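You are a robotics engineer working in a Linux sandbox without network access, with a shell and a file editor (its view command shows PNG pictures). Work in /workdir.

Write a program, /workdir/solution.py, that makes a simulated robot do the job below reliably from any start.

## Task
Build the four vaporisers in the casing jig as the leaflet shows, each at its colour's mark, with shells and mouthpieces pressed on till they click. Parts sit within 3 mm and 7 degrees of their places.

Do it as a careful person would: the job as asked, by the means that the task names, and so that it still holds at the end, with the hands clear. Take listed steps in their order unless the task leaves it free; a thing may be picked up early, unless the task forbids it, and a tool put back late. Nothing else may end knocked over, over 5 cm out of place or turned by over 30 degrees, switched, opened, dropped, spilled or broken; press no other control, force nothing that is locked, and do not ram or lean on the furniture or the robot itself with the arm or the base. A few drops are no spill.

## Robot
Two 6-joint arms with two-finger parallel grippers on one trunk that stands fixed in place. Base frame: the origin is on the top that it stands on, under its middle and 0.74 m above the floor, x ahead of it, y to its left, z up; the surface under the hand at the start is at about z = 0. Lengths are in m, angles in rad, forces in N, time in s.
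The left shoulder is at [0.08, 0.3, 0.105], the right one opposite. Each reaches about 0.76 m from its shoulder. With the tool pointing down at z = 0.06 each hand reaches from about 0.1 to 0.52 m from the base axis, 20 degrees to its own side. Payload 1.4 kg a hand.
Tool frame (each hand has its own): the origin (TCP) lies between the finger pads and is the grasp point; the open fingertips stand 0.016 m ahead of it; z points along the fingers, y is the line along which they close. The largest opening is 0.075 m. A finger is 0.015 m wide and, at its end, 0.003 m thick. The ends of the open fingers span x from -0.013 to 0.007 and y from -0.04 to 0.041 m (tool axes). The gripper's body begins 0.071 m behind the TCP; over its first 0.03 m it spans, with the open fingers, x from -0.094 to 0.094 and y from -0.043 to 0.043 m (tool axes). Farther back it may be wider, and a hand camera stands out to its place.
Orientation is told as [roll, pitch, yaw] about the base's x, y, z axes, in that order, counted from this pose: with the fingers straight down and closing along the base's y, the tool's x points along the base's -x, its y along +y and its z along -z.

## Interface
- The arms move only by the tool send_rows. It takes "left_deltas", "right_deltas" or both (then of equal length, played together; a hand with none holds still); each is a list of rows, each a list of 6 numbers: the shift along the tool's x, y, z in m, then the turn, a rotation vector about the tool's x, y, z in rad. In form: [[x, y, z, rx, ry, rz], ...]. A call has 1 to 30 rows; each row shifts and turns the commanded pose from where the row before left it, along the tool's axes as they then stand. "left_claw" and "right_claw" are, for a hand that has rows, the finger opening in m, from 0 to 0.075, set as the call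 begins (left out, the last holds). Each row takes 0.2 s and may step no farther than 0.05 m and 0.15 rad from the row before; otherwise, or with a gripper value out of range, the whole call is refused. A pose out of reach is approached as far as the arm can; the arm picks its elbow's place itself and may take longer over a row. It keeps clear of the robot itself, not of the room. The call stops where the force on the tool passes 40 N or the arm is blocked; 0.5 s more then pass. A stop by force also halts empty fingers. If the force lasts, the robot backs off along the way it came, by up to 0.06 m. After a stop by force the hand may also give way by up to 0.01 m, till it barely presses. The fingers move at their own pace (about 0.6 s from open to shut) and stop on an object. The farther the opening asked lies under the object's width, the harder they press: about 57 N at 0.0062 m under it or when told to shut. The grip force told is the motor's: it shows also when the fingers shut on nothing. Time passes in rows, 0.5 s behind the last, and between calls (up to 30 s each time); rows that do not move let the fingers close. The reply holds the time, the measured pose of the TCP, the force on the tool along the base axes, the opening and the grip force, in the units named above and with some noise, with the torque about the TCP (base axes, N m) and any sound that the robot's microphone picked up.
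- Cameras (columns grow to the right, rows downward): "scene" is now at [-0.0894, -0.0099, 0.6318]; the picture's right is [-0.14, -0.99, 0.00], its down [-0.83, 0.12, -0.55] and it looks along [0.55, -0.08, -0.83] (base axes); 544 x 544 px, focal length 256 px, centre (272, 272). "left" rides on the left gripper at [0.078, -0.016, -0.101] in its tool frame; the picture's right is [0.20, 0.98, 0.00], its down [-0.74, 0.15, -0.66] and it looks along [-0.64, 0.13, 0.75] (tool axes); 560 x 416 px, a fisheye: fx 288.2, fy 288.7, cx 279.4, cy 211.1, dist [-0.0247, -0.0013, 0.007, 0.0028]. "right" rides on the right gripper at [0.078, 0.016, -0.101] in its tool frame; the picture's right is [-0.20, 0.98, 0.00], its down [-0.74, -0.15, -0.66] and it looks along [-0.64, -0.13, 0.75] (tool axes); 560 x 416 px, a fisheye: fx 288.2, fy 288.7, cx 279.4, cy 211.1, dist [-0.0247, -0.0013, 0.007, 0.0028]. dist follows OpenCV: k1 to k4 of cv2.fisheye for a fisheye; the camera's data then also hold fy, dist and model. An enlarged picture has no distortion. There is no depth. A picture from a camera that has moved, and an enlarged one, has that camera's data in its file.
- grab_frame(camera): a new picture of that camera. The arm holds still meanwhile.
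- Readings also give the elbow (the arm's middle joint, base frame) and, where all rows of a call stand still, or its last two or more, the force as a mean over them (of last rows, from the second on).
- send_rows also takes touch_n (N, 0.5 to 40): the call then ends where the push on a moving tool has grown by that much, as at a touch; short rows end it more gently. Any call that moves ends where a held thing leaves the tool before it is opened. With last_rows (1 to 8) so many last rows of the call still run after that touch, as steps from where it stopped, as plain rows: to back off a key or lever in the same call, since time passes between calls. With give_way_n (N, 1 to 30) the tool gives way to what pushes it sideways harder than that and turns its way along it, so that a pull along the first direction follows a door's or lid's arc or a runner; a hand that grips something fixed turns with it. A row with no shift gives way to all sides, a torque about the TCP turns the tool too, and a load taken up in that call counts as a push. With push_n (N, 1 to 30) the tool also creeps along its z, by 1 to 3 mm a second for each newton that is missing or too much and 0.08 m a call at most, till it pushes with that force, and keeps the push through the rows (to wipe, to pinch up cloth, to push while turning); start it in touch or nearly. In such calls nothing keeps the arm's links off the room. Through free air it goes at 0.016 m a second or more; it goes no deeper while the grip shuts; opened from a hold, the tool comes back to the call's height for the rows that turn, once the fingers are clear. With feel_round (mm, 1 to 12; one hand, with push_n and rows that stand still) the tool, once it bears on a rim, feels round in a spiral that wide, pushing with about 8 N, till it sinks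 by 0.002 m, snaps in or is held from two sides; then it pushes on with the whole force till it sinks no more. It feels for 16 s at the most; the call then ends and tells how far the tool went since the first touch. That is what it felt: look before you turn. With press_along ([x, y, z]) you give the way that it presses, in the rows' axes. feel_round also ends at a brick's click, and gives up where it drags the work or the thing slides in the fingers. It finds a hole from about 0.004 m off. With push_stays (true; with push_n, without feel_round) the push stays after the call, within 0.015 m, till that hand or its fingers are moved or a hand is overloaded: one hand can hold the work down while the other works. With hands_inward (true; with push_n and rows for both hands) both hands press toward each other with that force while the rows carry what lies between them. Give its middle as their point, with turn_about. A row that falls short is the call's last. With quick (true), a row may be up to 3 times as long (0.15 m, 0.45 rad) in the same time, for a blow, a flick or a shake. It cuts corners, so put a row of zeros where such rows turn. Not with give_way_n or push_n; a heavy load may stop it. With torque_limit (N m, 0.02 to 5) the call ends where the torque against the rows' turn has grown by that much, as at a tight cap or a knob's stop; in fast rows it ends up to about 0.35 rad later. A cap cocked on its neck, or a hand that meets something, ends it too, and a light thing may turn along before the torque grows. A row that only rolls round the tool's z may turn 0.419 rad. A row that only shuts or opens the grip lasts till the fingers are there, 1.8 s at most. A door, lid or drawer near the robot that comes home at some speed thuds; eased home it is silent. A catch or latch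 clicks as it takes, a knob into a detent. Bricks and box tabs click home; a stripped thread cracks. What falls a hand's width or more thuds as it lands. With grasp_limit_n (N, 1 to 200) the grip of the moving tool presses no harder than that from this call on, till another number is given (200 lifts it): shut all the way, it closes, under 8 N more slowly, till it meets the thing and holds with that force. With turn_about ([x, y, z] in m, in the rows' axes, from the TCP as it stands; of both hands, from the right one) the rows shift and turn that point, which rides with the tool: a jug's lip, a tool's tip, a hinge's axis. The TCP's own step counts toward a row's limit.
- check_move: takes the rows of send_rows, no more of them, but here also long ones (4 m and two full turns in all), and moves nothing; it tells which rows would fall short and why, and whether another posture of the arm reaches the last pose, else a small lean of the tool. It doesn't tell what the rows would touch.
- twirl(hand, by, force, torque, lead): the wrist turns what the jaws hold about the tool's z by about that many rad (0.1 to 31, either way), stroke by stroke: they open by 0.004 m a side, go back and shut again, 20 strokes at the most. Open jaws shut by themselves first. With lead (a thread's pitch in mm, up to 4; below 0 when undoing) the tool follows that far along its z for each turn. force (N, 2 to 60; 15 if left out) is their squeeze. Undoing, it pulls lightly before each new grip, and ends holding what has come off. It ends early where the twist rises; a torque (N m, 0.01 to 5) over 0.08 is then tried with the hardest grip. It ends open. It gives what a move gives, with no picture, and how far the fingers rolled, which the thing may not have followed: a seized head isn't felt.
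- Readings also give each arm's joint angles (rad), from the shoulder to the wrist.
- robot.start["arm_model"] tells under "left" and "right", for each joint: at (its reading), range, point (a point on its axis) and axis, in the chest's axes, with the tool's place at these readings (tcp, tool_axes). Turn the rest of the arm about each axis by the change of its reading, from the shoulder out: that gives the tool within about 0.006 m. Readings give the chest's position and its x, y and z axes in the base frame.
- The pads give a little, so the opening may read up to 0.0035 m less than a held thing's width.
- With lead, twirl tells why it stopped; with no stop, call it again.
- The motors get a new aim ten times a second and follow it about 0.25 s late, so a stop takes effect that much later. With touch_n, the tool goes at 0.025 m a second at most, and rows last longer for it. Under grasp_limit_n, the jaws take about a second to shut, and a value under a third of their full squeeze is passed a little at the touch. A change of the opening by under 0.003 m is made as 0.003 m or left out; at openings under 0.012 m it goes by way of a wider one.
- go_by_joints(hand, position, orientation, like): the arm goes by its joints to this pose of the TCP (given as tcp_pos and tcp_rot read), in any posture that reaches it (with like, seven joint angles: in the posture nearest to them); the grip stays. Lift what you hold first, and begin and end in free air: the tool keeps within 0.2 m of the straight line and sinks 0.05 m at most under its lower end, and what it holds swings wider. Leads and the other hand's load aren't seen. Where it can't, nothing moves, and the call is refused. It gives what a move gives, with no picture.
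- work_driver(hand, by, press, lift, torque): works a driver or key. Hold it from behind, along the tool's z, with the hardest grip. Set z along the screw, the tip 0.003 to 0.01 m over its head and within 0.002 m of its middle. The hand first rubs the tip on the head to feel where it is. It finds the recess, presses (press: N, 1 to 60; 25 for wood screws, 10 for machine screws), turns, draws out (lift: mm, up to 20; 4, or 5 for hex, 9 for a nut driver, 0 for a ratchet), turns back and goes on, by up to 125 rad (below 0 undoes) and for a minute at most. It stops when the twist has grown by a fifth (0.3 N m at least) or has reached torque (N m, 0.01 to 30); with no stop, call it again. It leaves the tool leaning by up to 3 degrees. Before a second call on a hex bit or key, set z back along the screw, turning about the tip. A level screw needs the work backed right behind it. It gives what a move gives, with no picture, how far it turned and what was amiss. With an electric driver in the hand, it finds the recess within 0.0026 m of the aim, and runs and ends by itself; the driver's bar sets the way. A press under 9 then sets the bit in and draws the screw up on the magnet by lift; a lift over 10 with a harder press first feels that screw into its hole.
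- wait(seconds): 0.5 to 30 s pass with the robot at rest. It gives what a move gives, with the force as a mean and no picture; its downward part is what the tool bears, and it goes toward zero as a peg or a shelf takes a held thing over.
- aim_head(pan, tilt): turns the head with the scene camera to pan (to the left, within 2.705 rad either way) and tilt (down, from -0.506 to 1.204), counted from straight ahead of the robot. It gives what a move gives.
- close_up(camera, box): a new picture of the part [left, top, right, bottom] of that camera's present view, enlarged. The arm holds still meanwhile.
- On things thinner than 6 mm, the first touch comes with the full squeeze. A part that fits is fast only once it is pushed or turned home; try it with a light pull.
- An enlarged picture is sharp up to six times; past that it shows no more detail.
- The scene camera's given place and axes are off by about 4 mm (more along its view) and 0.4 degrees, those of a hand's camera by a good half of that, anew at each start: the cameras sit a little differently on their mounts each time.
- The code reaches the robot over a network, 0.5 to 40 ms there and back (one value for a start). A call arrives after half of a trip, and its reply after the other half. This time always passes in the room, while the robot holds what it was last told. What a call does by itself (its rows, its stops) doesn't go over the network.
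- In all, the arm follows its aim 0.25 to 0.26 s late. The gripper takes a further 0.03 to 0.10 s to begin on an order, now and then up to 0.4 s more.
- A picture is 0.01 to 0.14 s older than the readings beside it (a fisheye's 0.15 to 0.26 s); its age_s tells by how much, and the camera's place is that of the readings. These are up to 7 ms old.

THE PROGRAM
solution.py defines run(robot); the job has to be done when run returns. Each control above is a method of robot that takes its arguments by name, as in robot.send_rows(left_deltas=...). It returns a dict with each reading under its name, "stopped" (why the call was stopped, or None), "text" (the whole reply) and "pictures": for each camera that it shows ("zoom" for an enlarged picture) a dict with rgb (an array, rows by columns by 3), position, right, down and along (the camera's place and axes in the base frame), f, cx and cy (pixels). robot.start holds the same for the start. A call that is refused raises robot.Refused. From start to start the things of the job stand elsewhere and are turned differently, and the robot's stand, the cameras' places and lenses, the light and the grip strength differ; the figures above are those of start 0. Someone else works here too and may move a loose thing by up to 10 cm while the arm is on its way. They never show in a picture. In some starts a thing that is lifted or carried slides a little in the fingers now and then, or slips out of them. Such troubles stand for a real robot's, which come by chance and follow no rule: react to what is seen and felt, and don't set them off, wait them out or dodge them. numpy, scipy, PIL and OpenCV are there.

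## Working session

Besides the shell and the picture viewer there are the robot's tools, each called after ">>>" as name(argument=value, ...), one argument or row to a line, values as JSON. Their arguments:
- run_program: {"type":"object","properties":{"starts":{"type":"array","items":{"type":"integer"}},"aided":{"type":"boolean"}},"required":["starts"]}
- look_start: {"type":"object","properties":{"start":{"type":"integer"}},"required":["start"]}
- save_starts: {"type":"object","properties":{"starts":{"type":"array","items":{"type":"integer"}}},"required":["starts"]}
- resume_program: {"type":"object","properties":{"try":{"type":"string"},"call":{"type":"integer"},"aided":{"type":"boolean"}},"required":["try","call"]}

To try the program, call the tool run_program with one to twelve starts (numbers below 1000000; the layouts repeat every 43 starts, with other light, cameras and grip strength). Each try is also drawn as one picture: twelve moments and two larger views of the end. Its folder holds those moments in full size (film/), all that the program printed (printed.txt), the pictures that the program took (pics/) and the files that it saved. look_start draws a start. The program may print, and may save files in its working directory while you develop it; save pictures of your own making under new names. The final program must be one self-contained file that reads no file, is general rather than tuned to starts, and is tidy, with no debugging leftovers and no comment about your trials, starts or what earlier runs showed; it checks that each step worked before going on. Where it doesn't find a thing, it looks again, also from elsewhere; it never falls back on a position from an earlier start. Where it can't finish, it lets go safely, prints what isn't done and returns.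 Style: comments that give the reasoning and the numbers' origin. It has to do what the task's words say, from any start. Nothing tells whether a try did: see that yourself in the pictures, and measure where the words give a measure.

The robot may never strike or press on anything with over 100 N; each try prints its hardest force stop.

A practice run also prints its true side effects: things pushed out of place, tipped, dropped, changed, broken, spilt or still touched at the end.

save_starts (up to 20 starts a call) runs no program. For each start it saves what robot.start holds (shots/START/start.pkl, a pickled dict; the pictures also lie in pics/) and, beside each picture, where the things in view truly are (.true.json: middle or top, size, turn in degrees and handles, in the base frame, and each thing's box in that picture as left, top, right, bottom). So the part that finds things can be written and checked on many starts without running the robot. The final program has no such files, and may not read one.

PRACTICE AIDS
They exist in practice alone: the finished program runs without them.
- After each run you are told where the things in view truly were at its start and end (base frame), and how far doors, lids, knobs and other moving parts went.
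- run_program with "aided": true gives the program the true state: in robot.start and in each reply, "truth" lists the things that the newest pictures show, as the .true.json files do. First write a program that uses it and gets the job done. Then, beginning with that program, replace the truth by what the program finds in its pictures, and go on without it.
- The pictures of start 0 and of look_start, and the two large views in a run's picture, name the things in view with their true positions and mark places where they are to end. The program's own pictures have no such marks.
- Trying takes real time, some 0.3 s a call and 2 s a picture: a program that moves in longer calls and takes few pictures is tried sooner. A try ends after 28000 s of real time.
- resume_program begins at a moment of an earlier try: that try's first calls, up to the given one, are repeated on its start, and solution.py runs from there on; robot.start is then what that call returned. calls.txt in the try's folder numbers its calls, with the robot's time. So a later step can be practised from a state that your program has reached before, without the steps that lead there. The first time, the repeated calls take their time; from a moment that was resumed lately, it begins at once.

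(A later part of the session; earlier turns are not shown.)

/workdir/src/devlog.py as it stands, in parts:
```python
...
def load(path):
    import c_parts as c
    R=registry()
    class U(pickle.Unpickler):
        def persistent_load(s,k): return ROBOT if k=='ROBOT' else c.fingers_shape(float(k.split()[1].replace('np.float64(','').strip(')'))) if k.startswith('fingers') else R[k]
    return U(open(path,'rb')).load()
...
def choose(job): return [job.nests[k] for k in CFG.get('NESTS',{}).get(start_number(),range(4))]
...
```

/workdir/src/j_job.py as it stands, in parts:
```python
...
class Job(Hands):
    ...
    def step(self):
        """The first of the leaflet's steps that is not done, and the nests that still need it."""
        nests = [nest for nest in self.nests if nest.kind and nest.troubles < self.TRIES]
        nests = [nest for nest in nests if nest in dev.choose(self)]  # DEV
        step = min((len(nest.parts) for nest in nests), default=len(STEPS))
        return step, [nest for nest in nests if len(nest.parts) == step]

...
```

```bash
cd /workdir && cat src/g_plan.py
```

```text
from f_arm import *  # DEV


# ---------------------------------------------------------------------------
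# Planning: the robot as balls, routes between postures, and the choice of grips.
# ---------------------------------------------------------------------------
def finger_balls():
    """Balls (x, y, z, radius) that fill one finger; y counts from the opening."""
    sections, balls = np.array(FINGER[::-1], float).T, []
    for z, count in ((14.5, 4), (11, 5), (6, 5), (0, 5), (-8, 5), (-18, 5), (-30, 5), (-43, 5), (-58, 6)):
        x0, x1, y0, y1 = (np.interp(z, sections[0], column) for column in sections[1:])
        r = (y1 - y0) / 2
        balls += [(x, y0 + r, z, r) for x in np.linspace(x0 + r, x1 - r, count)]
    # The corners that meet the bench first when the hand leans.
    return np.array(balls + [(-8.4, 1.4, 15, 1), (6, 1.4, 15, 1), (6, 2, 8, 1.5), (-89, 12, -57, 7)]) * MM


FINGER_BALLS = finger_balls()
# The gripper's body and motor, and the camera on its strut (y as for the right hand).
BODY_BALLS = np.array([(x, y, -86, 22) for x in (-76, -45, -13) for y in (-26, 0, 26)]
                      + [(-44, 0, -128, 34), (20, 4, -113, 15), (50, 10, -113, 15), (84, 18, -110, 19)]) * MM
# Link, and a ball in its frame. These and the following are fitted to where check_move finds the
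# robot in its own way. The first five are turret and upper arm; the wrist begins with the tenth.
LINK_BALLS = [(0, (13, 0, -4), 59), (1, (0, 0, 41), 50), (1, (0, 0, 97), 40), (1, (0, 0, 145), 45), (1, (0, 0, 205), 48),
              (2, (0, 0, 0), 55), (2, (-55, 0, 20), 50), (2, (-57, 0, 90), 47), (2, (-58, 0, 165), 43),
              (3, (-3, 0, 6), 54), (3, (-40, 0, 60), 34), (3, (-75, 0, 80), 31), (4, (-3, 0, -7), 34)]
# The head's pole leans back from its foot between the arms.
POLE_BALLS = np.array([(0, 0, 22, 60), (-100, 0, 650, 90)] + [(39 - 0.4 * z, 0, z, 30 + z / 40) for z in range(65, 600, 35)]) * MM
# An arm's foot looks like a post on a thin plate, but is solid over the whole plate.
FOOT_BALLS = np.array([(60, 300 * side + y, 39, 47) for side in (1, -1) for y in (-72, 0, 72)]) * MM
FEET = [Thing("foot", Shape([block(MIXED, 0, 68, 72, 204)], spacing=1), shift(0.06, 0.3 * side)) for side in (1, -1)]
FAR = 40 * MM  # more room than this counts as free


def hand_balls(opening, side):
    """The hand's balls in the tool's frame, for one opening or a stack of them."""
    finger = FINGER_BALLS + np.asarray(opening)[..., None, None] / 2 * [0, 1, 0, 0]
    body = np.broadcast_to(BODY_BALLS * [1, -side, 1, 1], finger.shape[:-2] + BODY_BALLS.shape)
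    return np.concatenate([finger, finger * [1, -1, 1, 1], body], -2)


def placed(T, balls):
    """Balls moved by stacks of poses."""
    P = balls[..., :3] @ np.swapaxes(T[..., :3, :3], -1, -2) + T[..., None, :3, 3]
    return np.concatenate([P, np.broadcast_to(balls[..., 3:], P.shape[:-1] + (1,))], -1)


def arm_balls(foot, Q, hand):
    frames = link_frames(foot, Q)
    links = [placed(frames[link], np.array([[*at, r]]) * MM) for link, at, r in LINK_BALLS]
    return np.concatenate(links + [placed(frames[-1], hand)], -2)


def room_among(things, balls):
    """How far each ball is from the nearest thing, up to FAR."""
    flat = balls.reshape(-1, 4)
    P, r = np.ascontiguousarray(flat[:, :3]), flat[:, 3]
    room = np.full(len(P), FAR)
    if len(P) and things:
        reach = cdist([t.middle for t in things], P) - r
        for thing, distance in zip(things, reach):
            near = np.flatnonzero(distance < thing.shape.radius + FAR)
            if len(near):
                distance = thing.shape.distance(apply(inv(thing.T), P[near])) - r[near]
                room[near] = np.minimum(room[near], distance)
    return room.reshape(balls.shape[:-1])


class Space:
    """What one arm has to keep clear of while the other is parked."""

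    def __init__(self, arm, other, things, floor=0.0):
        self.arm, self.things, self.floor = arm, list(things), floor
        self.robot = np.vstack([FOOT_BALLS, POLE_BALLS, arm_balls(other.foot, PARKED, BODY_BALLS)])

    def from_robot(self, balls, slimmer=0.0):
        """How far the arm is from the rest of the robot, and its hand from its own upper arm. The balls
        overlap by 8 mm or so before anything meets."""
        P, r = balls[..., :3], balls[..., 3] - slimmer * (balls[..., 3] > 12 * MM)
        apart = (cdist(P.reshape(-1, 3), self.robot[:, :3]) - self.robot[:, 3]).min(1).reshape(r.shape) - r
        fold = np.linalg.norm(P[..., 9:, None, :] - P[..., None, :5, :], axis=-1) - r[..., 9:, None] - balls[..., None, :5, 3]
        return np.minimum(apart[..., 2:].min(-1), fold.min((-1, -2))) + 8 * MM

    def rooms(self, Q, opening, load=None):
        """For each posture, the room to things and the room over the bench.

        `load` is the held shape with its pose in the tool's frame.
        """
        arm, hand = self.arm, hand_balls(opening, self.arm.side)
        # The robot's own guard goes by its readings, and takes all but the fingers for slimmer.
        as_read = arm_balls(arm.read_foot, arm.as_read(Q), hand)
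        fingers = as_read[..., len(LINK_BALLS):-len(BODY_BALLS), :]
        guard = np.minimum(self.from_robot(as_read, 5 * MM), room_among(FEET, fingers).min(-1))
        if load is not None:
            points = apply(load[1], load[0].points[::len(load[0].points) // 70])
            hand = np.vstack([hand, np.c_[points, np.full(len(points), MM)]])
        balls = arm_balls(arm.foot, Q, hand)
        # Guard and feet are known to some 6 mm, and the robot is asked before each move. So that
        # much overlap still counts as a last bit of room.
        unsure = np.minimum(guard, room_among(FEET, balls[..., 2:, :]).min(-1))
        room = np.min([room_among(self.things, balls[..., 2:, :]).min(-1), self.from_robot(balls),
                       np.maximum(unsure, 1.8 * MM + 0.1 * unsure), arm.from_barred(Q) / 2], axis=0)
        return room, (balls[..., 5:, 2] - balls[..., 5:, 3]).min(-1) - self.floor

    def room(self, Q, opening, load=None):
        return np.minimum(*self.rooms(Q, opening, load))

    def route(self, start, goal, *how):
        """Postures, one per row, from start to goal. From behind its own foot, an arm may have to fold up first."""
        try:
            return self.roadmap(start, goal, *how)
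        except Trouble:
            return np.vstack([self.roadmap(start, PARKED, *how), self.roadmap(PARKED, goal, *how)])

    def roadmap(self, start, goal, opening, load, rng):
        """The shortest free way over random postures between start and goal; its rows are short where room is scarce."""
        ends = np.array([start, goal])
        end_room = np.maximum(self.room(ends, opening, load), MM)
        raised = joints_for(self.arm.foot, np.array([shift(z=z) @ T for T in link_frames(self.arm.foot, ends)[-1]
                                                     for z in (0.02, 0.045, 0.08, 0.13)]))
        edges = {}

        def edge(a, b):
            key = a.tobytes() + b.tobytes()
            if key not in edges:
                Q = np.linspace(a, b, 2 + int(norm((b - a) * REACH) / (12 * MM)))
                edges[key] = Q, self.room(Q, opening, load)
            return edges[key]

        # Corners are cut and the arm trails by some mm, so 25 mm is asked for, less near the ends.
        for care, count in ((1, 30), (1, 70), (0.6, 70), (0.3, 120)):
            share = rng.choice([0, 1, *rng.random(3)], (4 * count, 1))
            picks = start + share * (goal - start) + [0, -0.2, -0.15, 0, 0, 0] \
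                + rng.normal(size=(4 * count, 6)) * 0.3 * rng.random((4 * count, 1)) ** 0.5 * count / 50
            picks = np.vstack([raised, picks, PARKED])
            picks = picks[np.isfinite(self.arm.strain(picks))]
            nodes = np.vstack([ends, picks[self.room(picks, opening, load) > 0.7 * care * end_room.min()][:count]])
            length = cdist(nodes * REACH, nodes * REACH) + 0.04
            for _ in range(3 * count):
                total, before = dijkstra(length, indices=1, return_predecessors=True)
                if np.isinf(total[0]):
                    break
                stops = [0]
                while stops[-1] != 1:
                    stops.append(before[stops[-1]])
                for i, j in zip(stops, stops[1:]):
                    Q, room = edge(nodes[i], nodes[j])
                    away = cdist(Q * REACH, ends * REACH)
                    need = care * np.minimum((0.7 * end_room + 0.25 * away).min(1), 25 * MM)
                    if ((room < need) & (away.min(1) > 8 * MM)).any():
                        length[i, j] = length[j, i] = np.inf
                        break
                else:
                    legs = [edge(nodes[i], nodes[j]) for i, j in zip(stops, stops[1:])]
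                    return self.timed(np.vstack([leg[0] for leg in legs]), np.concatenate([leg[1] for leg in legs]))
        raise Trouble(f"no free way for the {self.arm.hand} arm")

    def timed(self, Q, room):
        """A densely sampled way as rows, each within the interface's limits."""
        T = link_frames(self.arm.foot, Q)[-1]
        turn = Rotation.from_matrix(np.swapaxes(T[:-1, :3, :3], 1, 2) @ T[1:, :3, :3]).magnitude()
        rows = np.max([np.linalg.norm(np.diff(T[:, :3, 3], axis=0), axis=1) / 0.046, turn / 0.14,
                       np.linalg.norm(np.diff(Q, axis=0) * REACH, axis=1)
                       / np.clip(1.6 * room[1:], 14 * MM, 64 * MM)], axis=0)
        clock = np.r_[0, np.cumsum(rows + 1e-9)]
        ticks = np.linspace(0, clock[-1], int(np.ceil(clock[-1])) + 1)[1:]
        return np.array([np.interp(ticks, clock, q) for q in Q.T]).T

    def vantages(self, point, distances, rng, count=2500):
        """Free postures from which the hand's camera sees the point beyond the fingers. Near an arm's
        foot there are few; then a flatter, farther view will do, with the point off the picture's middle."""
        arm, found = self.arm, np.zeros((0, 6))
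        for bold in (0, 0.5, 1, 1, 1):
            sight = -unit(rng.normal(size=(count, 3)) * [1, 1, 0] * (0.5 + 0.4 * bold) + UP)
            right = unit(np.cross(sight, rng.normal(size=(count, 3))))
            C = np.zeros((count, 4, 4)) + np.eye(4)
            # The fingers fill the picture's lower half, so the point is kept some 18 degrees above its middle.
            turns = (rng.uniform(-1, 1, (count, 3)) * [10, 30, 0] * bold - [18, 0, 0]) * DEG
            C[:, :3, :3] = np.stack([right, np.cross(sight, right), sight], -1) @ Rotation.from_rotvec(turns).as_matrix()
            C[:, :3, 3] = point - sight * rng.uniform(distances[0], distances[1] + 0.1 * bold, (count, 1))
            Q = joints_for(arm.foot, C @ inv(arm.mount))
            keep = np.flatnonzero(arm.strain(Q) < 0.3 + 0.6 * bold)[:200]
            Q, eye = Q[keep], C[keep, :3, 3]
            ray = point + np.linspace(0.2, 0.9, 12)[:, None, None] * (eye - point)
            clear = room_among(self.things, np.dstack([ray, np.zeros(ray.shape[:2])])).min(0) > 10 * MM
            robot = np.vstack([self.robot[len(FOOT_BALLS):], arm_balls(arm.foot, PARKED, BODY_BALLS)[:1]])
            clear &= (np.linalg.norm(ray[:, :, None] - robot[:, :3], axis=-1) > robot[:, 3] - 10 * MM).all((0, 2))
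            if clear.any():
                found = np.vstack([found, Q[clear][self.room(Q[clear], arm.opening) > 22 * MM]])
            if len(found) >= 12:
                break
        return found


TIP = FINGER[0][0] * MM  # the fingertips, ahead of the TCP
BACK = 32 * MM  # from this far back the hand looks at a part, and so far it withdraws
LIFT = 25 * MM
HOVER = 14 * MM  # over what a part goes onto, the hand first looks from this height
SPARES = ((7 * MM, 0.0), (4 * MM, 0.25), (2.2 * MM, 0.9))  # room between finger and part, and its cost


def lifted(tool, by, cornered):
    """The tool raised with what it has gripped. Out of a corner it leaves by the way that it came, if that is steep."""
    return np.where(cornered & (tool[..., 2:3, 2:3] < -0.7), tool @ shift(z=-by), shift(z=by) @ tool)


class Grips:
    """Ways to hold a part: poses G of the tool in the part's frame, the widths between the jaws,
    the heights in the part that they close on, and what each costs."""

    def __init__(self, G, width, height, cost):
        self.G, self.width, self.height, self.cost = G, width, height, cost
        self.lean = np.arccos(np.clip(-G[:, 2, 2], -1, 1))
        self.family = np.unique(G[:, :3, :3].round(3).reshape(-1, 9) + 0.0, axis=0, return_inverse=True)[1].ravel()
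        self.balls = placed(G, hand_balls(width, 1))

    def plus(self, G, width, height):
        """These and, last, a grip that a hand has now but that cannot be taken anew."""
        return Grips(np.r_[self.G, [G]], np.r_[self.width, width], np.r_[self.height, height], np.r_[self.cost, np.inf])


@functools.lru_cache
def grips_of(kind, slants=(0,), offsets=(0,)):
    """A hold is (axis that the fingers close along, width, heights of its middle, cost, bites),
    a bite being how far the tips pass that middle. The tool may come from any side about the axis.
    With a slant, in degrees about the part's z, they close on its rounded corners instead; with an
    offset, in mm, beside its middle."""
    holds = {CAP: [(1, 24, [7.5], -0.4, [0.5]), (0, 38, [7.5], 0, [0.5]),
                   (1, 19.5, [14.5], 1.4, [1, 0]), (0, 33.7, [14.5], 1.8, [1, 0])],
             CORE: [(1, 18.4, [57, 63], 0, [8, 4, 1.5]), (0, 31.6, [57, 63], 0.4, [8, 4, 1.5])],
             SHELL: [(1, 24, [60, 48, 36], 0, [7, 3]), (0, 38, [60, 66, 48, 36], 0.4, [7, 3])],
             SEAL: [(1, 9.6, [10.5], 0, [4, 2, 0.5]), (0, 16, [10.5], 0.4, [4, 2, 0.5]),
                    (0, 32.2, [1.5], 1, [2.5, 1])],
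             MOUTHPIECE: [(1, 10.4, [26.8], 0, [4, 2]), (0, 23, [24.5], 2, [4, 2]),
                          (0, 38, [9], 0.3, [6, 4, 2]), (1, 24, [9], 0.5, [2, 0.5])]}
    found, shape = [], next(iter(kind.shapes.values()))
    for (axis, width, heights, cost, bites), slant, offset in itertools.product(holds[kind], slants, offsets):
        if slant and axis:
            continue
        corners = next(p for p in shape.pieces if p.span[0] < heights[0] * MM < p.span[1]).corners / MM
        width += np.ptp(corners @ rz(slant * DEG)[:, axis]) - np.ptp(corners[:, axis])
        cost += bool(slant) * (1 + abs(slant) / 60) + abs(offset) / 5
        beside = offset * MM * rz(slant * DEG)[:, 1 - axis]
        for height, bite, angle, flip in itertools.product(heights, bites, np.arange(-180, 180, 6) * DEG, (1, -1)):
            y = flip * rz(slant * DEG)[:, axis]
            z = -rot(y * angle) @ UP
            G = pose(np.array([np.cross(y, z), y, z]).T, beside + height * MM * UP + (bite * MM - TIP) * z)
            # Fingers that go 1 mm too deep must still not meet a wider piece of the part.
            balls = placed(G @ shift(z=MM), hand_balls((width + 0.8) * MM, 1))
            if (shape.distance(balls[:, :3]) > balls[:, 3]).all():
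                shallow = 0.8 * (max(bites) - bite) / max(max(bites) - min(bites), 1)
                found.append((G, width * MM, height * MM, cost + shallow + 0.02 * abs(height - heights[0])))
    return Grips(*(np.array(column) for column in zip(*found)))


class Move:
    """One carry: which arm takes the part with which grip, and in which pose it lets it go.

    `rest` is the pose that the part then settles in on the bench, None if it is built in.
    """

    def __init__(self, cost=np.inf, planner=None, arm=None, grip=0, target=None, release=0.0, rest=None):
        self.cost, self.arm, self.target, self.rest = cost, arm, target, rest
        self.begun = False  # the part stands on its seat already, and is not to be lifted
        if planner:
            self.part, self.cornered, grips = planner.part, planner.cornered, planner.grips
            self.G, self.width, self.height = grips.G[grip], grips.width[grip], grips.height[grip]
            self.opening, self.release = self.width + 2 * planner.picks[arm][1][grip], self.width + 2 * release


def cheapest(moves):
    return min(moves, key=lambda move: move.cost, default=Move())


class Planner:
    """Chooses grips and, where one grip will not do, places to set the part down between them.

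    Costs come as one number for each grip, inf where that grip cannot be had.
    """

    REGRIP = 1.5  # the cost of setting a part down and taking it again

    def __init__(self, arms, things, part, zone, taken=None):
        """Where a hand already holds the part, `taken` is the move that it took it with."""
        self.arms, self.part, self.zone, self.grips = arms, part, zone, grips_of(part.kind)
        self.holder = next((arm for arm in arms if arm.held is part), None)
        if self.holder:
            self.grips = self.grips.plus(inv(self.holder.in_hand), taken.width, taken.height)
        self.things = [t for t in things if t is not part]
        self.jig = next(t for t in things if t.shape is JIG)
        self.spaces = {arm: Space(arm, other, self.things) for arm, other in zip(arms, arms[::-1])}
        self.cornered = False
        self.picks = self.ways_to_pick()
        # Close to a wall or to an arm's foot, worse grips will have to do.
        for cost, offsets in ((2.5, (0,)), (4, (0, -4, 4))):
            if self.cheapest_pick() > cost:
                self.grips, self.cornered = grips_of(part.kind, (0, -15, 15, -30, 30, -45, 45), offsets), True
                self.picks = self.ways_to_pick()

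    def above_bench(self, T):
        balls = self.grips.balls
        return (balls[..., :3] @ T[2, :3] + T[2, 3] - balls[..., 3]).min(-1) > 1.2 * MM

    def rate(self, arm, T, wanted=True, rise=LIFT, cornered=False):
        """The cost of each wanted grip on the part at T, and the spare opening that it has there."""
        cost, spare = np.full(len(self.grips.G), np.inf), np.zeros(len(self.grips.G))
        index = np.flatnonzero(wanted & self.above_bench(T))
        tool = T @ self.grips.G[index]
        stops = [tool, tool @ shift(z=-BACK / 3), tool @ shift(z=-BACK), lifted(tool, rise / 2, cornered), lifted(tool, rise, cornered)]
        Q = joints_for(arm.foot, np.array(stops))
        strain = arm.strain(Q).max(0)
        again = np.isfinite(strain)
        for extra, price in SPARES:
            index, Q, strain = index[again], Q[:, again], strain[again]
            if len(index) == 0:
                break
            room, floor = (r.min(0) for r in self.spaces[arm].rooms(Q, self.grips.width[index] + 2 * extra))
            now = (price + strain + 2 * ramp(-room, -7 * MM, -MM) ** 2 + 2 * ramp(-room, -2 * MM, -1.2 * MM)
                   + 0.5 * ramp(-floor, -3 * MM, -MM))
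            better = (room > 1.2 * MM) & (floor > MM) & (now < cost[index])
            cost[index[better]], spare[index[better]] = now[better], extra
            again = (room < 7 * MM) & (room > -8 * MM)
        return cost, spare

    def ways_to_pick(self):
        """For each arm, the cost of each grip on the part as it is, and the spare opening for it."""
        picks, G = {}, self.grips.G
        for arm in self.arms:
            if self.holder:
                picks[arm] = np.where(np.isinf(self.grips.cost) & (arm is self.holder), 0, np.inf), np.zeros(len(G))
                continue
            cost, spare = self.rate(arm, self.part.T, cornered=self.cornered)
            for failed in (grip for hand, grip in self.part.failed if hand is arm):
                cost += 1.5 * ramp((G[:, :3, :3] * failed[:3, :3]).sum((1, 2)), 2.6, 3)  # like it within 37 degrees
            picks[arm] = cost + self.grips.cost, spare
        return picks

    def cheapest_pick(self):
        return min(cost.min() for cost, _ in self.picks.values())

    def can_pick(self):
        return np.isfinite(self.cheapest_pick())

    def builds(self, seats):
        """(arm, seat, costs, spares) for each arm and each way round that the part may sit."""
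        kind, builds = self.part.kind, []
        # Fingers that hold a mouthpiece by its body land on the shell's rim before it has clicked.
        wanted = (self.grips.lean < kind.lean) & (self.grips.height > kind.clicks * (kind.lips[-1] + 10 * MM))
        for arm, T in itertools.product(self.arms, seats):
            cost, spare = self.rate(arm, shift(z=kind.drop) @ T, wanted, kind.rise + HOVER)
            # The wrist is soft: a push goes straight down only if the wrist stands over the part.
            wrist = levers(link_frames(arm.foot, joints_for(arm.foot, T @ self.grips.G)), T[:3, 3])[:, 3:, 2]
            builds.append((arm, T, cost + np.nan_to_num(wrist ** 2).sum(1) / kind.lever ** 2, spare))
        return builds

    def spots(self):
        """Free places on the bench, the roomiest first, with what each costs."""
        xy = np.stack(np.meshgrid(np.arange(0.1, 0.48, 0.015), np.arange(-0.5, 0.5, 0.015)), -1).reshape(-1, 2)
        xy = xy[[self.zone((x, y, 0), 40 * MM) for x, y in xy]]
        room = room_among(self.things, np.c_[xy, np.full(len(xy), 5 * MM), np.full(len(xy), 28 * MM)])
        chosen = []
        for i in np.argsort(-room, kind="stable")[:(room > 0).sum()]:
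            if np.linalg.norm(xy[chosen] - xy[i], axis=1).min(initial=1) > 0.05:
                chosen.append(i)
        # Short carries are the safer ones.
        way = sum(np.linalg.norm(xy[chosen] - t.middle[:2], axis=1) for t in (self.part, self.jig))
        return xy[chosen], 0.6 * (1 - room[chosen] / FAR) + 0.7 * (way - norm((self.part.middle - self.jig.middle)[:2]))

    def places(self):
        """Poses to let the part go in, the poses that it then comes to rest in, and their costs."""
        kind, shape, found = self.part.kind, self.part.shape, []
        xy, prices = self.spots()
        # Where it has no room to be turned, it can be carried off just as it lies.
        rests = [R @ rz(turn) for R, _ in kind.rests for turn in (0, np.pi)[:1 + kind.symmetric]]
        now = max(rests, key=lambda R: R[2] @ self.part.T[2, :3])
        new = all(R[2] @ now[2] < 0.99 for R, _, _ in kind.ways_down)
        for R, tilt, price in kind.ways_down + [(now, 0.0, 1.0)] * new:
            if R[2] @ now[2] > 0.99:  # such carries must not go on for ever
                price += 0.4 * self.part.carries
            # From its narrow side it is turned up lengthwise; that way it rights itself from farther.
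            lengthwise = abs(now[2, 0]) > 0.5 and R[2, 2] > 0.99
            tipped = ry(1.3 * tilt) if lengthwise else rx(tilt)
            held, down = resting(shape, tipped @ R, np.zeros(2)), resting(shape, R, np.zeros(2))
            edge = shape.corners[np.argmin(shape.corners @ held[2, :3])]  # it rocks back on this
            down[:2, 3] += (apply(held, edge) - apply(down, edge))[:2] * [lengthwise, not lengthwise]
            for (x, y), extra in zip(xy, prices):
                for yaw in np.arange(0, 360, 30) * DEG:
                    T = pose(rz(yaw), (x, y, 0))
                    found.append((T @ held, T @ down, price + extra))
        return [np.array(column) for column in zip(*found)]

    def table(self, arm, places):
        """The cost of each grip at each of many places, with no look at the things around.

        Grips that differ only by some millimetres along the part are reckoned as one.
        """
        table = np.full((len(places), len(self.grips.G)), np.inf, np.float32)
        tilts = np.round(places[:, 2, :3], 3)
        for tilt in np.unique(tilts, axis=0):
            rows = np.flatnonzero((tilts == tilt).all(1))
            usable = np.flatnonzero(self.above_bench(places[rows[0]]))
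            _, first, same = np.unique(self.grips.family[usable], return_index=True, return_inverse=True)
            tool = places[rows, None] @ self.grips.G[usable[first]]
            strain = arm.strain(joints_for(arm.foot, np.array([tool, tool @ shift(z=-BACK)]))).max(0)
            table[np.ix_(rows, usable)] = strain[:, same]
        return table

    def by_way_of(self, builds=None, away_from=()):
        """The best move to a free place, with what it costs to go on from there to the `builds`."""
        held, down, price = self.places
        price = price + self.REGRIP + sum(6 * ramp(-np.linalg.norm((down[:, :3, 3] - P)[:, :2], axis=1), -0.17, -0.1)
                                          for P in away_from)
        puts = {arm: self.table(arm, held) for arm in self.arms}
        onward, after = {}, 0.0
        if builds:
            takes = {arm: self.table(arm, down) + self.grips.cost for arm in self.arms}
            onward = {arm: np.min([cost for a, _, cost, _ in builds if a is arm], axis=0) for arm in self.arms}
            for further in (True, True, False):  # it may have to be set down twice more
                after = np.min([(takes[arm] + onward[arm]).min(1) for arm in self.arms], axis=0)
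                if further:
                    onward = {arm: np.minimum(onward[arm], (puts[arm] + (price + after + 1)[:, None]).min(0))
                              for arm in self.arms}
        hoped = np.min([(puts[arm] + self.picks[arm][0]).min(1) for arm in self.arms], axis=0) + price + after
        best = Move()
        for tried in range(80):
            k = hoped.argmin()
            if hoped[k] >= best.cost - 0.2 or (tried > 10 and np.isfinite(best.cost)):
                break
            rest = np.inf if builds else 0
            for arm, cost in onward.items():
                hope = takes[arm][k] + cost
                wanted = np.isfinite(hope) & (hope <= np.sort(hope)[50])
                rest = min(rest, (self.rate(arm, down[k], wanted)[0] + self.grips.cost + cost).min())
            for arm in self.arms if np.isfinite(rest) else ():
                cost = self.picks[arm][0]
                hope = puts[arm][k] + cost
                put, release = self.rate(arm, held[k], np.isfinite(hope) & (hope <= np.sort(hope)[50]))
                total = cost + put + price[k] + rest
                i = total.argmin()
                best = cheapest([best, Move(total[i], self, arm, i, held[k], release[i], down[k])])
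            # What was wrong with this place is likely to be wrong with its neighbours, too.
            hoped += 0.15 * (np.linalg.norm(held[:, :3, 3] - held[k, :3, 3], axis=1) < 0.04)
            hoped[k] = np.inf
        return best

    def straight_in(self, builds):
        """The best move that builds the part in with one grip."""
        moves = []
        for arm, T, cost, release in builds:
            total = self.picks[arm][0] + cost
            i = total.argmin()
            moves.append(Move(total[i], self, arm, i, T, release[i]))
        return cheapest(moves)

    def to_seat(self, seats):
        """The first move of the best way to build the part in; its cost is inf if there is none."""
        if not self.can_pick():
            return Move()
        builds = self.builds(seats)
        move = self.straight_in(builds)
        if move.cost > self.REGRIP + 1 and any(np.isfinite(cost).any() for _, _, cost, _ in builds):
            return cheapest([move, self.by_way_of(builds)])
        return move

    def aside(self, seats, away_from=()):
        """The best move to a free place; if it can be, one from which the part can be built in later."""
        if not self.can_pick():
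            return Move()
        move = self.by_way_of(self.builds(seats), away_from)
        return move if np.isfinite(move.cost) else self.by_way_of(None, away_from)
```

```bash
cd /workdir && cat src/j_job.py && cat src/devlog.py && cat dev/stub.py && cat runs/030_start23/printed.txt | tail -n 20; tail -n 3 runs/030_start23/calls.txt | cut -c1-200
```

```text
from i_hands import *  # DEV


# ---------------------------------------------------------------------------
# The job: what to do next, and what to do when that goes wrong.
# ---------------------------------------------------------------------------
class Job(Hands):
    TRIES = 12  # so many troubles with one nest, and it is left as it is
    PATIENCE = 40  # the same for the whole job
    ROUNDS = 400  # a job without troubles takes about 70

    def __init__(self, robot):
        super().__init__(robot)
        self.move, self.nest = None, None  # the move under way, and the nest that it is made for
        self.checked = None  # the step at which stock was last taken; None after a trouble
        self.fumbles = 0  # troubles with the part that is now in the hand

    def step(self):
        """The first of the leaflet's steps that is not done, and the nests that still need it."""
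        nests = [nest for nest in self.nests if nest.kind and nest.troubles < self.TRIES]
        nests = [nest for nest in nests if nest in dev.choose(self)]  # DEV
        step = min((len(nest.parts) for nest in nests), default=len(STEPS))
        return step, [nest for nest in nests if len(nest.parts) == step]

    def take_stock(self):
        """Finds out anew where everything is."""
        view, screens = self.survey()
        for nest in self.nests:
            if nest.doubtful or any(nest.takes(part) and part.last_seen is not None
                                    and norm((part.last_seen - nest.T[:3, 3])[:2]) < 0.04 for part in self.missing()):
                self.inspect(nest)
        sought = self.missing()
        patches = self.search(view, screens, 0.75, sought)
        for part in sought:
            if part.T is not None and any(t.shape is part.shape and norm(t.middle - part.middle) < 10 * MM for t in self.misread):
                patches.append(part.middle)
                part.T = None
        dev.scene(view, self.parts, screens)  # DEV
        for arm in self.arms:
            if not arm.calibrated:
                self.calibrate(arm)
        step, nests = self.step()
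        needed = any(nest.takes(part) for nest in nests for part in self.missing())
        if self.missing():
            self.scout(view, screens, patches, 10 if needed else 5 * bool(nests))
        self.checked = step
        dev.checkpoint("stock", self)  # DEV

    def planner(self, part):
        return Planner(self.arms, self.things(), part, self.zone, self.move)

    def in_the_way(self, nest, part):
        """Whether another loose part is where this one has to come down."""
        seat, kind = nest.seats(part.kind)[0], part.kind
        points = np.vstack([apply(shift(z=z) @ seat, part.shape.points[::5]) for z in np.linspace(0, kind.rise + HOVER, 5)])
        others = [other for other in self.loose() if other is not part]
        return room_among(others, np.c_[points, np.zeros(len(points))]).min() < 2 * MM

    def seats_for(self, part):
        return next(nest for nest in self.nests if part.paint in (nest.colour, WHITE)).seats(part.kind)

    def choose(self, nests):
        """The best move for one of these nests. Where there is none, one that makes room."""
        options, crowded = [], []
        for nest in nests:
            for part in [part for part in self.loose() if nest.takes(part)]:
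                planner, seat = self.planner(part), nest.begun(part)
                if seat is not None:
                    move = planner.straight_in(planner.builds([seat]))
                    move.begun = True
                else:
                    move = Move() if self.in_the_way(nest, part) else planner.to_seat(nest.seats(part.kind))
                if np.isfinite(move.cost):
                    options.append((move.cost + 0.3 * (move.arm is not self.out), move, nest))
                else:
                    crowded.append((nest, part, nest.T[:3, 3] if planner.can_pick() else part.middle))
            if options and not nest.kind.coloured:  # any of the like parts will do for any nest
                break
        if options:
            return min(options, key=lambda option: option[0])[1:]
        for reach in (0.06, 0.11):
            for nest, part, spot in crowded:
                for other in sorted(self.loose(), key=lambda other: norm((other.middle - spot)[:2])):
                    if other is not part and norm((other.middle - spot)[:2]) < reach + other.shape.radius:
                        move = self.planner(other).aside(self.seats_for(other), [part.middle, nest.T[:3, 3]])
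                        if np.isfinite(move.cost):
                            return move, nest
        for nest, part, _ in crowded:  # set down anywhere else, it may lie better
            move = self.planner(part).aside(nest.seats(part.kind), [part.middle]) if part.carries < 4 else Move()
            if np.isfinite(move.cost):
                return move, nest
        for nest in nests:
            nest.troubles += 3
        for _, part, _ in crowded:
            self.distrust(part, part)
        raise Trouble(f"no {nests[0].kind.name} that is still needed can be {'gripped' if crowded else 'found'}")

    def deliver(self):
        """Brings the held part to where it was meant for. If it has slid, that is planned anew;
        after a trouble it is set down, so that stock can be taken."""
        arm, part, nest = self.move.arm, self.move.part, self.nest
        if self.fumbles > 3:
            return self.abandon(arm)
        if self.fumbles or self.shifted(self.move):
            planner, move = self.planner(part), Move()
            if nest.takes(part) and not self.fumbles and not self.in_the_way(nest, part):
                move = planner.to_seat(nest.seats(part.kind))
            if np.isinf(move.cost):
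                move = planner.aside(self.seats_for(part), [nest.T[:3, 3]])
            # Failing all else, it goes back to where it was taken from.
            self.move = move if np.isfinite(move.cost) else Move(0, planner, arm, -1, part.T, 3 * MM, part.T)
            dev.move(self.move, "REPLAN")  # DEV
        if self.move.rest is None:
            self.build_in(self.move, nest)
        else:
            self.set_down(self.move)

    def advance(self):
        """Does the next thing that there is to do; False when nothing is left."""
        if self.out and self.out.held:
            self.deliver()
            return True
        self.unfold()
        self.move, self.nest, self.fumbles = None, None, 0
        step, nests = self.step()
        if step != self.checked:
            self.take_stock()
        elif nests:
            self.move, self.nest = self.choose(nests)
            dev.move(self.move, "MOVE")  # DEV
            self.take(self.move)
        else:
            return False
        return True

    def work(self):
        troubles = 0
        for _ in range(self.ROUNDS):
            try:
                if troubles > self.PATIENCE or not self.advance():
                    return
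            except (Trouble, self.robot.Refused, ValueError, cv2.error) as trouble:
                dev.trouble(trouble, self)  # DEV
                print(f"Looking again: {trouble}.")
                troubles, self.checked = troubles + 1, None
                if self.move:
                    self.fumbles += 1
                    self.nest.troubles += 1
                    ways = [self.move.G, HALF_TURN @ self.move.G][:1 + self.move.part.kind.symmetric]
                    self.move.part.failed += [(self.move.arm, G) for G in ways]

    def close(self):
        """Leaves the hands empty and clear, and tells what is not done."""
        for _ in range(3):
            try:
                if self.out and self.out.held:
                    self.abandon(self.out)
                self.park()
            except (Trouble, self.robot.Refused) as trouble:
                print(f"While parking: {trouble}.")
        undone = [f"{COLOURS[nest.colour]} from its {nest.kind.name} on" for nest in self.nests if nest.kind]
        if not self.nests:
            print("Not done: the jig was not found.")
        else:
            print(f"Not done: {'; '.join(undone)}." if undone else "All four vaporisers are built.")


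def run(robot):
    job = Job(robot)
    job.work()
    job.close()
"""Development logging; not part of the solution."""
import os, pickle, time, re, sys, io
import numpy as np, cv2
np.set_printoptions(precision=2, suppress=True, linewidth=200)
ON=False; n=0; clock=0.0; T0=time.time(); file=None; CFG={}; calls=0; ROBOT=None
class OverTime(BaseException): pass
class Proxy:
    def __init__(s,robot): s._r=robot; s.start=robot.start; s.Refused=robot.Refused
    def __getattr__(s,name):
        f=getattr(s._r,name)
        def call(**k):
            global calls,clock
            if time.time()-T0>CFG['LIMIT']: raise OverTime()
            r=f(**k); calls+=1; clock=r.get('clock',clock); s.last=r
            return r
        return call
def begin(robot):
    global ON,file,ROBOT
    ON=True; file=open('dev.txt','w'); os.makedirs('fits',exist_ok=True)
    exec(open('/workdir/dev/cfg.py').read(),CFG); ROBOT=Proxy(robot); return ROBOT
def say(*a):
    if ON: print('%4.0f %4.0f'%(clock,time.time()-T0),*a,file=file,flush=True)
def reply(arm):
    for l in arm.reply['text'].split('\n'):
        if not re.match(r'(left|right)[_ ](tcp|ft|mean|gripper|grasp|joint|elbow)|clock|chest|head|stops so far',l): say('   !',l[:260])
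    if ON: pickle.dump((calls,arm.hand,arm.aim,{k:v for k,v in arm.reply.items() if k not in('pictures','truth')}),open('replies.pkl','ab'))
def six(d): return '(%s)mm (%s)deg'%(' '.join('%.1f'%(x*1e3) for x in d[:3]),' '.join('%.1f'%np.degrees(x) for x in d[3:]))
def registry():
    import c_parts as c
    R={k:getattr(c,k) for k in dir(c) if isinstance(getattr(c,k),(c.Shape,c.Kind))}
    for k,kind in list(R.items()):
        if isinstance(kind,c.Kind): R.update({f'{k}.{p}':s for p,s in kind.shapes.items()})
    return R
def _view(pic,gains,C):
    from d_view import View
    return View(pic,gains,C)
def dump(obj,path):
    import c_parts as c, d_view
    names={id(v):k for k,v in registry().items()}
    class P(pickle.Pickler):
        def persistent_id(s,o):
            if id(o) in names: return names[id(o)]
            if isinstance(o,Proxy): return 'ROBOT'
            if isinstance(o,c.Shape) and hasattr(o,'opening'): return 'fingers %r'%o.opening
        def reducer_override(s,o):
            if isinstance(o,d_view.View): return _view,(*o.made_of,o.C)
            if isinstance(o,d_view.Outline): return int,()
            return NotImplemented
    with open(path,'wb') as f: P(f).dump(obj)
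def load(path):
    import c_parts as c
    R=registry()
    class U(pickle.Unpickler):
        def persistent_load(s,k): return ROBOT if k=='ROBOT' else c.fingers_shape(float(k.split()[1].replace('np.float64(','').strip(')'))) if k.startswith('fingers') else R[k]
    return U(open(path,'rb')).load()
def checkpoint(tag,*state):
    if ON and CFG.get('CHECK',1) and ROBOT is not None: dump(state,'ck%04d.pkl'%calls); say('   CK',calls,tag)
def resume():
    global calls
    calls=int(re.search(r'ck(\d+)',CFG['RESUME']).group(1)); return load('/workdir/runs/'+CFG['RESUME'])
def picture(view): return np.ascontiguousarray(np.clip(view.image*125,0,255).astype('u1')[...,::-1])
def overlay(im,fits):
    for f in fits:
        if hasattr(f,'outline') and f.count:
            f.outline.move(f.T)
            for (u,v),m,g in zip(f.outline.uv,f.miss,f.found):
                cv2.circle(im,(int(u*16),int(v*16)),14,(255,0,255) if g>.5 and abs(m)<2 else (0,255,255),-1,cv2.LINE_AA,4)
    return im
def fit(view,fits,tag):
    global n
    if not ON: return
    fits=fits if isinstance(fits,(list,tuple)) else [fits]
    im=overlay(picture(view),fits)
    n+=1; cv2.putText(im,'%d %s %.0fs'%(n,tag,clock),(4,16),0,0.5,(255,255,255),1,cv2.LINE_AA)
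    cv2.imwrite('fits/%03d.jpg'%n,im,[1,88])
    dump((tag,view,fits),'fits/%03d.pkl'%n)
    say('   #%d'%n,tag,' '.join('sup %.2f n %d'%(f.support,f.count) for f in fits))
def scene(view,parts,*more):
    if not ON: return
    global n
    from d_view import Outline,inv
    im=picture(view)
    for p in parts:
        if p.T is not None:
            for u,v in Outline(view,p.shape,inv(view.C)@p.T,most=60).uv: cv2.circle(im,(int(u*16),int(v*16)),14,(255,0,255),-1,cv2.LINE_AA,4)
    n+=1; cv2.imwrite('fits/%03d.jpg'%n,im,[1,88]); dump(('scene',view,parts,*more),'fits/%03d.pkl'%n)
    say('   #%d scene; missing'%n,[p.name for p in parts if p.T is None])
def start_number(): return int(re.search(r'start(\d+)',os.getcwd()).group(1))
def choose(job): return [job.nests[k] for k in CFG.get('NESTS',{}).get(start_number(),range(4))]
def truth(name=''):
    """aided runs: what the newest pictures show"""
    return [(t['name'],t['centre'],t.get('tilt'),t.get('yaw')) for t in ROBOT.last.get('truth') or [] if name in t['name']][:2]
def own(A,B):
    """B seen from A, in A's axes"""
    from a_geom import gap,turn6
    return six(turn6(A[:3,:3].T)@gap(A,B))
def move(m,tag):
    say(tag,m.part.name,m.arm.hand,"cost %.1f width %.0f height %.0f lean %.0f"%(m.cost,m.width*1e3,m.height*1e3,np.degrees(np.arccos(np.clip(-m.G[2,2],-1,1)))),"final" if m.rest is None else "via tilt %.0f at %s"%(np.degrees(np.arccos(np.clip(m.target[2,2],-1,1))),(m.rest[:2,3]*1e3).round()))
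def trouble(t,job):
    import traceback
    say('TROUBLE',t)
    if type(t).__name__!='Trouble': say(traceback.format_exc())
def versus(arm,tag):
    """aided: the held part as reckoned, and truly"""
    from a_geom import apply
    if arm.held.kind.name not in CFG.get('VERSUS',()): return
    T=arm.tool@arm.in_hand; c=apply(T,arm.held.shape.centre); v=arm.look(apply(T,arm.held.shape.corners),0.02); fit(v,[],tag)
    t=min(ROBOT.last.get('truth') or [],key=lambda t:np.linalg.norm(np.array(t['centre'])-c),default=None)
    if t: say('   versus',tag,(c*1e3).round(1),'tilt %.1f'%np.degrees(np.arccos(T[2,2])),'true',t['centre'],t.get('tilt'))
import sys; sys.path[:0]=['/workdir/src','/workdir/dev']
import traceback, devlog as dev, j_job
def force_drops(chances):
    """practice: let go of parts in mid-carry, to exercise the recovery"""
    import numpy as np
    rng=np.random.default_rng(dev.start_number()); follow=j_job.Arm.follow; left=dict(chances)
    def dropping(arm,path,opening=None):
        if arm.held and len(path)>6 and left.get(arm.held.kind.name,0)>0 and rng.random()<0.5:
            left[arm.held.kind.name]-=1; k=int(rng.integers(2,len(path)-2)); follow(arm,path[:k])
            part,arm.held=arm.held,None; arm.send([arm.aim,arm.aim],arm.read('gripper_width')+0.012)
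            part.lose(j_job.apply(arm.tool@arm.in_hand,part.shape.centre)); dev.say('FORCED DROP',part.last_seen)
            raise j_job.Trouble(f'the {part.name} was dropped on purpose')
        follow(arm,path,opening)
    j_job.Arm.follow=dropping
def run(robot):
    robot=dev.begin(robot)
    try:
        if dev.start_number() in dev.CFG.get('DROPS',{}): force_drops(dev.CFG['DROPS'][dev.start_number()])
        if dev.CFG.get('RESUME'): __import__(dev.CFG['EXPERIMENT']).run(*dev.resume())
        elif dev.CFG.get('EXPERIMENT'): __import__(dev.CFG['EXPERIMENT']).run(robot)
        else: j_job.run(robot)
    except dev.OverTime: dev.say('OVER TIME'); print('over time')
    except Exception: dev.say(traceback.format_exc()); print(traceback.format_exc()[-600:])
Looking again: the red end cap slipped out of the left hand.
Looking again: the purple shell slipped out of the left hand.
Looking again: the blue shell slipped out of the left hand.
573 899.0 s check_move
574 903.9 s send_rows
575 904.0 s close_up
```

```bash
cd /workdir && cat > /tmp/rep23.py <<'E'
import sys,time,resource
sys.path.insert(0,'/workdir/src')
import devlog as dev
job=dev.load('/workdir/runs/030_start23/ck0575.pkl')[0]
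print('rss0',resource.getrusage(0).ru_maxrss/1024)
t=time.time()
s=job.step()
print(s[1].name if hasattr(s[1],'name') else s)
m=job.choose(s[1])
print(time.time()-t,'rss',resource.getrusage(0).ru_maxrss/1024,m.cost)
E
export OMP_NUM_THREADS=1 OPENBLAS_NUM_THREADS=1; (ulimit -v 3500000; timeout 500 python3 /tmp/rep23.py 2>&1 | tail -n 20)
```

```text
rss0 96.5
Traceback (most recent call last):
  File "/tmp/rep23.py", line 7, in <module>
    s=job.step()
  File "/workdir/src/j_job.py", line 21, in step
    nests = [nest for nest in nests if nest in dev.choose(self)]  # DEV
                                               ~~~~~~~~~~^^^^^^
  File "/workdir/src/devlog.py", line 89, in choose
    def choose(job): return [job.nests[k] for k in CFG.get('NESTS',{}).get(start_number(),range(4))]
                                                                           ~~~~~~~~~~~~^^
  File "/workdir/src/devlog.py", line 88, in start_number
    def start_number(): return int(re.search(r'start(\d+)',os.getcwd()).group(1))
                                   ^^^^^^^^^^^^^^^^^^^^^^^^^^^^^^^^^^^^^^^^^^
AttributeError: 'NoneType' object has no attribute 'group'
```

```bash
mkdir -p /tmp/x_start23 && cd /tmp/x_start23 && export OMP_NUM_THREADS=1 OPENBLAS_NUM_THREADS=1; (ulimit -v 3500000; timeout 500 python3 /tmp/rep23.py 2>&1 | tail -n 20)
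```

```text
rss0 96.6875
(2, [<h_bench.Nest object at 0x7f2182942ad0>])
Traceback (most recent call last):
  File "/tmp/rep23.py", line 10, in <module>
    print(time.time()-t,'rss',resource.getrusage(0).ru_maxrss/1024,m.cost)
                                                                   ^^^^^^
AttributeError: 'tuple' object has no attribute 'cost'. Did you mean: 'count'?
```

```bash
cd /tmp/x_start23 && sed -i 's/m.cost)/m[0].cost)/' /tmp/rep23.py && export OMP_NUM_THREADS=1 OPENBLAS_NUM_THREADS=1; (ulimit -v 3500000; timeout 500 python3 /tmp/rep23.py 2>&1 | tail -n 20); cd /workdir; ls -la --time-style=full-iso runs/030_start2[2-4]/{dev.txt,printed.txt,film.png}; for s in 20 21 22 23 24 25 26 27; do echo $s $(tail -n 1 runs/030_start$s/dev.txt | cut -c1-60) $(wc -l < runs/030_start$s/calls.txt); done; dmesg 2>/dev/null | tail -n 5
```

```text
rss0 96.62109375
(2, [<h_bench.Nest object at 0x7f469b0b6ad0>])
55.08016061782837 rss 2847.453125 7.369413434953581
-rw-r--r-- 1 agent agent  66914 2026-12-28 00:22:25.150399065 +0000 runs/030_start22/dev.txt
-rw-r--r-- 1 agent agent 905397 1970-01-01 00:00:00.000000000 +0000 runs/030_start22/film.png
-rw-r--r-- 1 agent agent    265 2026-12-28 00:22:25.150399065 +0000 runs/030_start22/printed.txt
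-rw-r--r-- 1 agent agent  39604 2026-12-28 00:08:51.410552089 +0000 runs/030_start23/dev.txt
-rw-r--r-- 1 agent agent 945317 1970-01-01 00:00:00.000000000 +0000 runs/030_start23/film.png
-rw-r--r-- 1 agent agent    183 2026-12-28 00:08:25.199524465 +0000 runs/030_start23/printed.txt
-rw-r--r-- 1 agent agent  67837 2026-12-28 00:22:06.783487568 +0000 runs/030_start24/dev.txt
-rw-r--r-- 1 agent agent 976367 1970-01-01 00:00:00.000000000 +0000 runs/030_start24/film.png
-rw-r--r-- 1 agent agent     86 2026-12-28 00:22:06.799487568 +0000 runs/030_start24/printed.txt
20 1399 2487 CK 978 stock 978
21 1686 2978 CK 1114 stock 1114
22 1412 2461 CK 1006 stock 1006
23 904 1613 CK 575 stock 575
24 1375 2443 CK 940 stock 940
25 1935 3249 CK 1279 stock 1279
26 1540 2699 CK 999 stock 999
27 1619 2892 CK 1009 stock 1009
```

```bash
cd /workdir && cat src/f_arm.py | sed -n 1,175p
```

```text
from e_find import *  # DEV

# ---------------------------------------------------------------------------
# The arms. Links and ranges are those of robot.start["arm_model"]; all six joints
# stand at zero with the arm straight up, and functions take stacks of postures.
# ---------------------------------------------------------------------------
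AXES = (2, 1, 1, 1, 0, 2)
LINKS = np.array([(0, 0, 0), (20, 0, 0), (0, 0, 264), (-60, 0, 245), (0, 0, 73.9), (0, 0, 0)]) * MM
FLANGE = shift(44 * MM, 0, 166.4 * MM)
KINK = np.arctan2(60, 245)  # the elbow's angle when the arm is stretched
# Each range is cut short of its stop, and the elbow's of the stretched arm.
# They are the right arm's; the left one swings as far the other way.
LOWEST = np.array([-2.5, -1.45, KINK + 0.25, -1.5, -1.42, -2.0])
HIGHEST = np.array([2.95, 1.95, 2.98, 1.5, 1.42, 2.0])
PARKED = np.array([0, -0.45, 1.3, 0.9, 0, 0])  # folded high over its own foot
# Rough weights (link, place along it in m, kg): only the way they bend the joints counts.
WEIGHTS = ((1, 0.13, 1.2), (2, 0.13, 1.0), (3, 0.05, 0.45), (4, 0.0, 0.4), (5, 0.07, 0.7))
REACH = np.array([0.4, 0.45, 0.35, 0.26, 0.24, 0.13])  # about how far a radian of each joint moves the hand
WIDE = 75 * MM
EMPTY = 3 * MM  # the thinnest thing held, a squeezed seal, keeps the jaws 6 mm apart


class Trouble(Exception):
    """A step went wrong in a way that a new look at the bench may mend."""


class Barred(Trouble):
    """The robot will not take a posture; nothing has moved."""


def link_frames(foot, Q):
    """The pose of each link and, last, of the tool."""
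    frames, T = [], foot
    for j, axis in enumerate(AXES):
        a, b = (axis + 1) % 3, (axis + 2) % 3
        M = np.zeros(Q.shape[:-1] + (4, 4)) + shift(*LINKS[j])
        M[..., a, a] = M[..., b, b] = np.cos(Q[..., j])
        M[..., b, a] = np.sin(Q[..., j])
        M[..., a, b] = -M[..., b, a]
        T = T @ M
        frames.append(T)
    return frames + [T @ FLANGE]


def joints_for(foot, T):
    """The joint angles that put the tool at T; NaN where it is too far."""
    T = inv(foot) @ T
    R = T[..., :3, :3]
    wrist = T[..., :3, 3] - R @ FLANGE[:3, 3]
    swing = np.arctan2(wrist[..., 1], wrist[..., 0])
    c, s = np.cos(swing)[..., None], np.sin(swing)[..., None]
    outward, across = c * R[..., 0, :] + s * R[..., 1, :], c * R[..., 1, :] - s * R[..., 0, :]
    pitch = (np.arctan2(outward[..., 2], R[..., 2, 2]) + 1) % (2 * np.pi) - 1
    x = np.hypot(wrist[..., 0], wrist[..., 1]) - LINKS[1, 0] - LINKS[4, 2] * np.sin(pitch)
    z = wrist[..., 2] - LINKS[4, 2] * np.cos(pitch)
    upper, fore = LINKS[2, 2], norm(LINKS[3])
    cosine = (x * x + z * z - upper ** 2 - fore ** 2) / (2 * upper * fore)
    bend = np.arccos(np.where(np.abs(cosine) <= 1, cosine, np.nan))
    shoulder = np.arctan2(x, z) - np.arctan2(fore * np.sin(bend), upper + fore * np.cos(bend))
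    return np.stack([swing, shoulder, bend + KINK, pitch - shoulder - bend - KINK,
                     -np.arcsin(np.clip(across[..., 2], -1, 1)), np.arctan2(across[..., 0], across[..., 1])], -1)


def gravity_torques(Q):
    """What the arm's weight puts on the four middle joints (N m)."""
    frames = link_frames(np.eye(4), Q)
    torques = np.zeros(Q.shape[:-1] + (4,))
    for link, along, mass in WEIGHTS:
        for j in range(1, min(link, 4) + 1):
            lever = frames[link][..., :3, 3] + along * frames[link][..., :3, 2] - frames[j][..., :3, 3]
            axis = frames[j][..., :3, AXES[j]]
            torques[..., j - 1] += 9.81 * mass * (lever[..., 0] * axis[..., 1] - lever[..., 1] * axis[..., 0])
    return torques


def levers(frames, P):
    """For each joint, the torque that a unit of force at point P puts on it, as a row."""
    return np.stack([np.cross(F[..., :3, axis], P - F[..., :3, 3]) for F, axis in zip(frames, AXES)], -2)


def between(A, B, step, turn=0.1):
    """Poses on the straight way from A to B, without A."""
    d = gap(A, B)
    n = max(1, int(np.ceil(max(norm(d[:3]) / step, norm(d[3:]) / turn))))
    return [nudge(A, d * k / n) for k in range(1, n + 1)]


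class Arm:
    """One arm, with what its camera has taught about where its readings are wrong.

    `errors` holds the nudge of the foot (6), the joints' offsets (6), the give of the four
    middle joints under the arm's weight (4) and the nudge of the camera on its mount (6);
    `doubt` is their covariance. Postures and poses are true ones unless called readings.
    """

    # The offsets give the 2 to 6 degrees that the hand is said to be off; most of it is in the wrist.
    DOUBT = np.diag(np.r_[np.array([6, 6, 3]) * MM, np.array([0.4, 0.4, 0.6, 1, 1, 1.2, 3, 3, 3]) * DEG,
                          np.array([0.04, 0.04, 0.2, 0.5]) * DEG, [2.5 * MM] * 3, [0.3 * DEG] * 3] ** 2)
    GIVE = np.array([0.05, 0.05, 0.35, 0.9]) * DEG  # per N m, seen as the camera's sag over many postures
    # N m per rad: from the force read against the command's lead, with the fingers on the bench.
    STIFFNESS = np.array([300, 260, 300, 13, 13, 10])
    REST = spread(0.7, 0.2)  # what this model leaves unexplained

    def __init__(self, robot, hand):
        self.robot, self.hand, self.reply = robot, hand, robot.start
        self.side = 1 if hand == "left" else -1
        self.errors, self.doubt = np.r_[np.zeros(12), self.GIVE, np.zeros(6)], self.DOUBT.copy()
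        self.read_foot = shift(0.06, 0.3 * self.side, 0.105)
        picture = robot.start["pictures"][hand]
        self.gains = white_balance(picture["rgb"])
        self.lens = View(picture, self.gains)
        self.told_mount = inv(self.reading) @ self.lens.C
        self.aim = self.reading  # the commanded pose, by dead reckoning
        self.free_lead = np.zeros(6)
        self.opening = WIDE
        self.held = None  # the part in the fingers
        self.gripped = self.in_hand = None  # its pose in the tool's frame, as it was gripped and as it was seen
        self.seen_well = 0.0  # how sharply it was seen so
        self.sounds, self.calibrated = [], False
        self.barred = np.zeros((0, 6))  # postures that the robot would not take

    def read(self, name):
        return self.reply[f"{self.hand}_{name}"]

    @property
    def reading(self):
        roll, pitch, yaw = self.read("tcp_rot")
        return pose(rz(yaw) @ ry(pitch) @ rx(roll) @ DOWN, self.read("tcp_pos"))

    @property
    def force(self):
        return np.array(self.reply.get(f"{self.hand}_mean force", self.read("ft_force")))

    @property
    def foot(self):
        return nudge(self.read_foot, self.errors[:6])

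    @property
    def mount(self):
        return nudge(self.told_mount, self.errors[16:])

    @property
    def posture(self):
        Q = joints_for(self.read_foot, self.reading)
        return Q + self.bend(Q, self.errors)

    @property
    def tool(self):
        return link_frames(self.foot, self.posture)[-1]

    @property
    def load(self):
        """The shape of the held part. The pads give by 1.3 mm under the full grip of about 52 N."""
        if self.held.kind is SEAL:
            width = self.read("gripper_width") + (0.4 + 0.017 * self.read("grasp_force")) * MM
            return squeezed_seal(int(np.abs(self.gripped[1, :2]).argmax()), round(width, 4))
        return self.held.shape

    @property
    def carried(self):
        """The pose of the held part."""
        return self.tool @ self.in_hand

    @staticmethod
    def bend(Q, errors):
        """True joint angles less their readings."""
        bend = np.zeros(Q.shape) + errors[6:12]
        bend[..., 1:5] += errors[12:16] * gravity_torques(Q)
        return bend

    def camera(self, errors=None, Q=None):
        """The camera's pose, at the present or other joint readings."""
        errors = self.errors if errors is None else errors
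        Q = joints_for(self.read_foot, self.reading) if Q is None else Q
        tool = link_frames(nudge(self.read_foot, errors[:6]), Q + self.bend(Q, errors))[-1]
```

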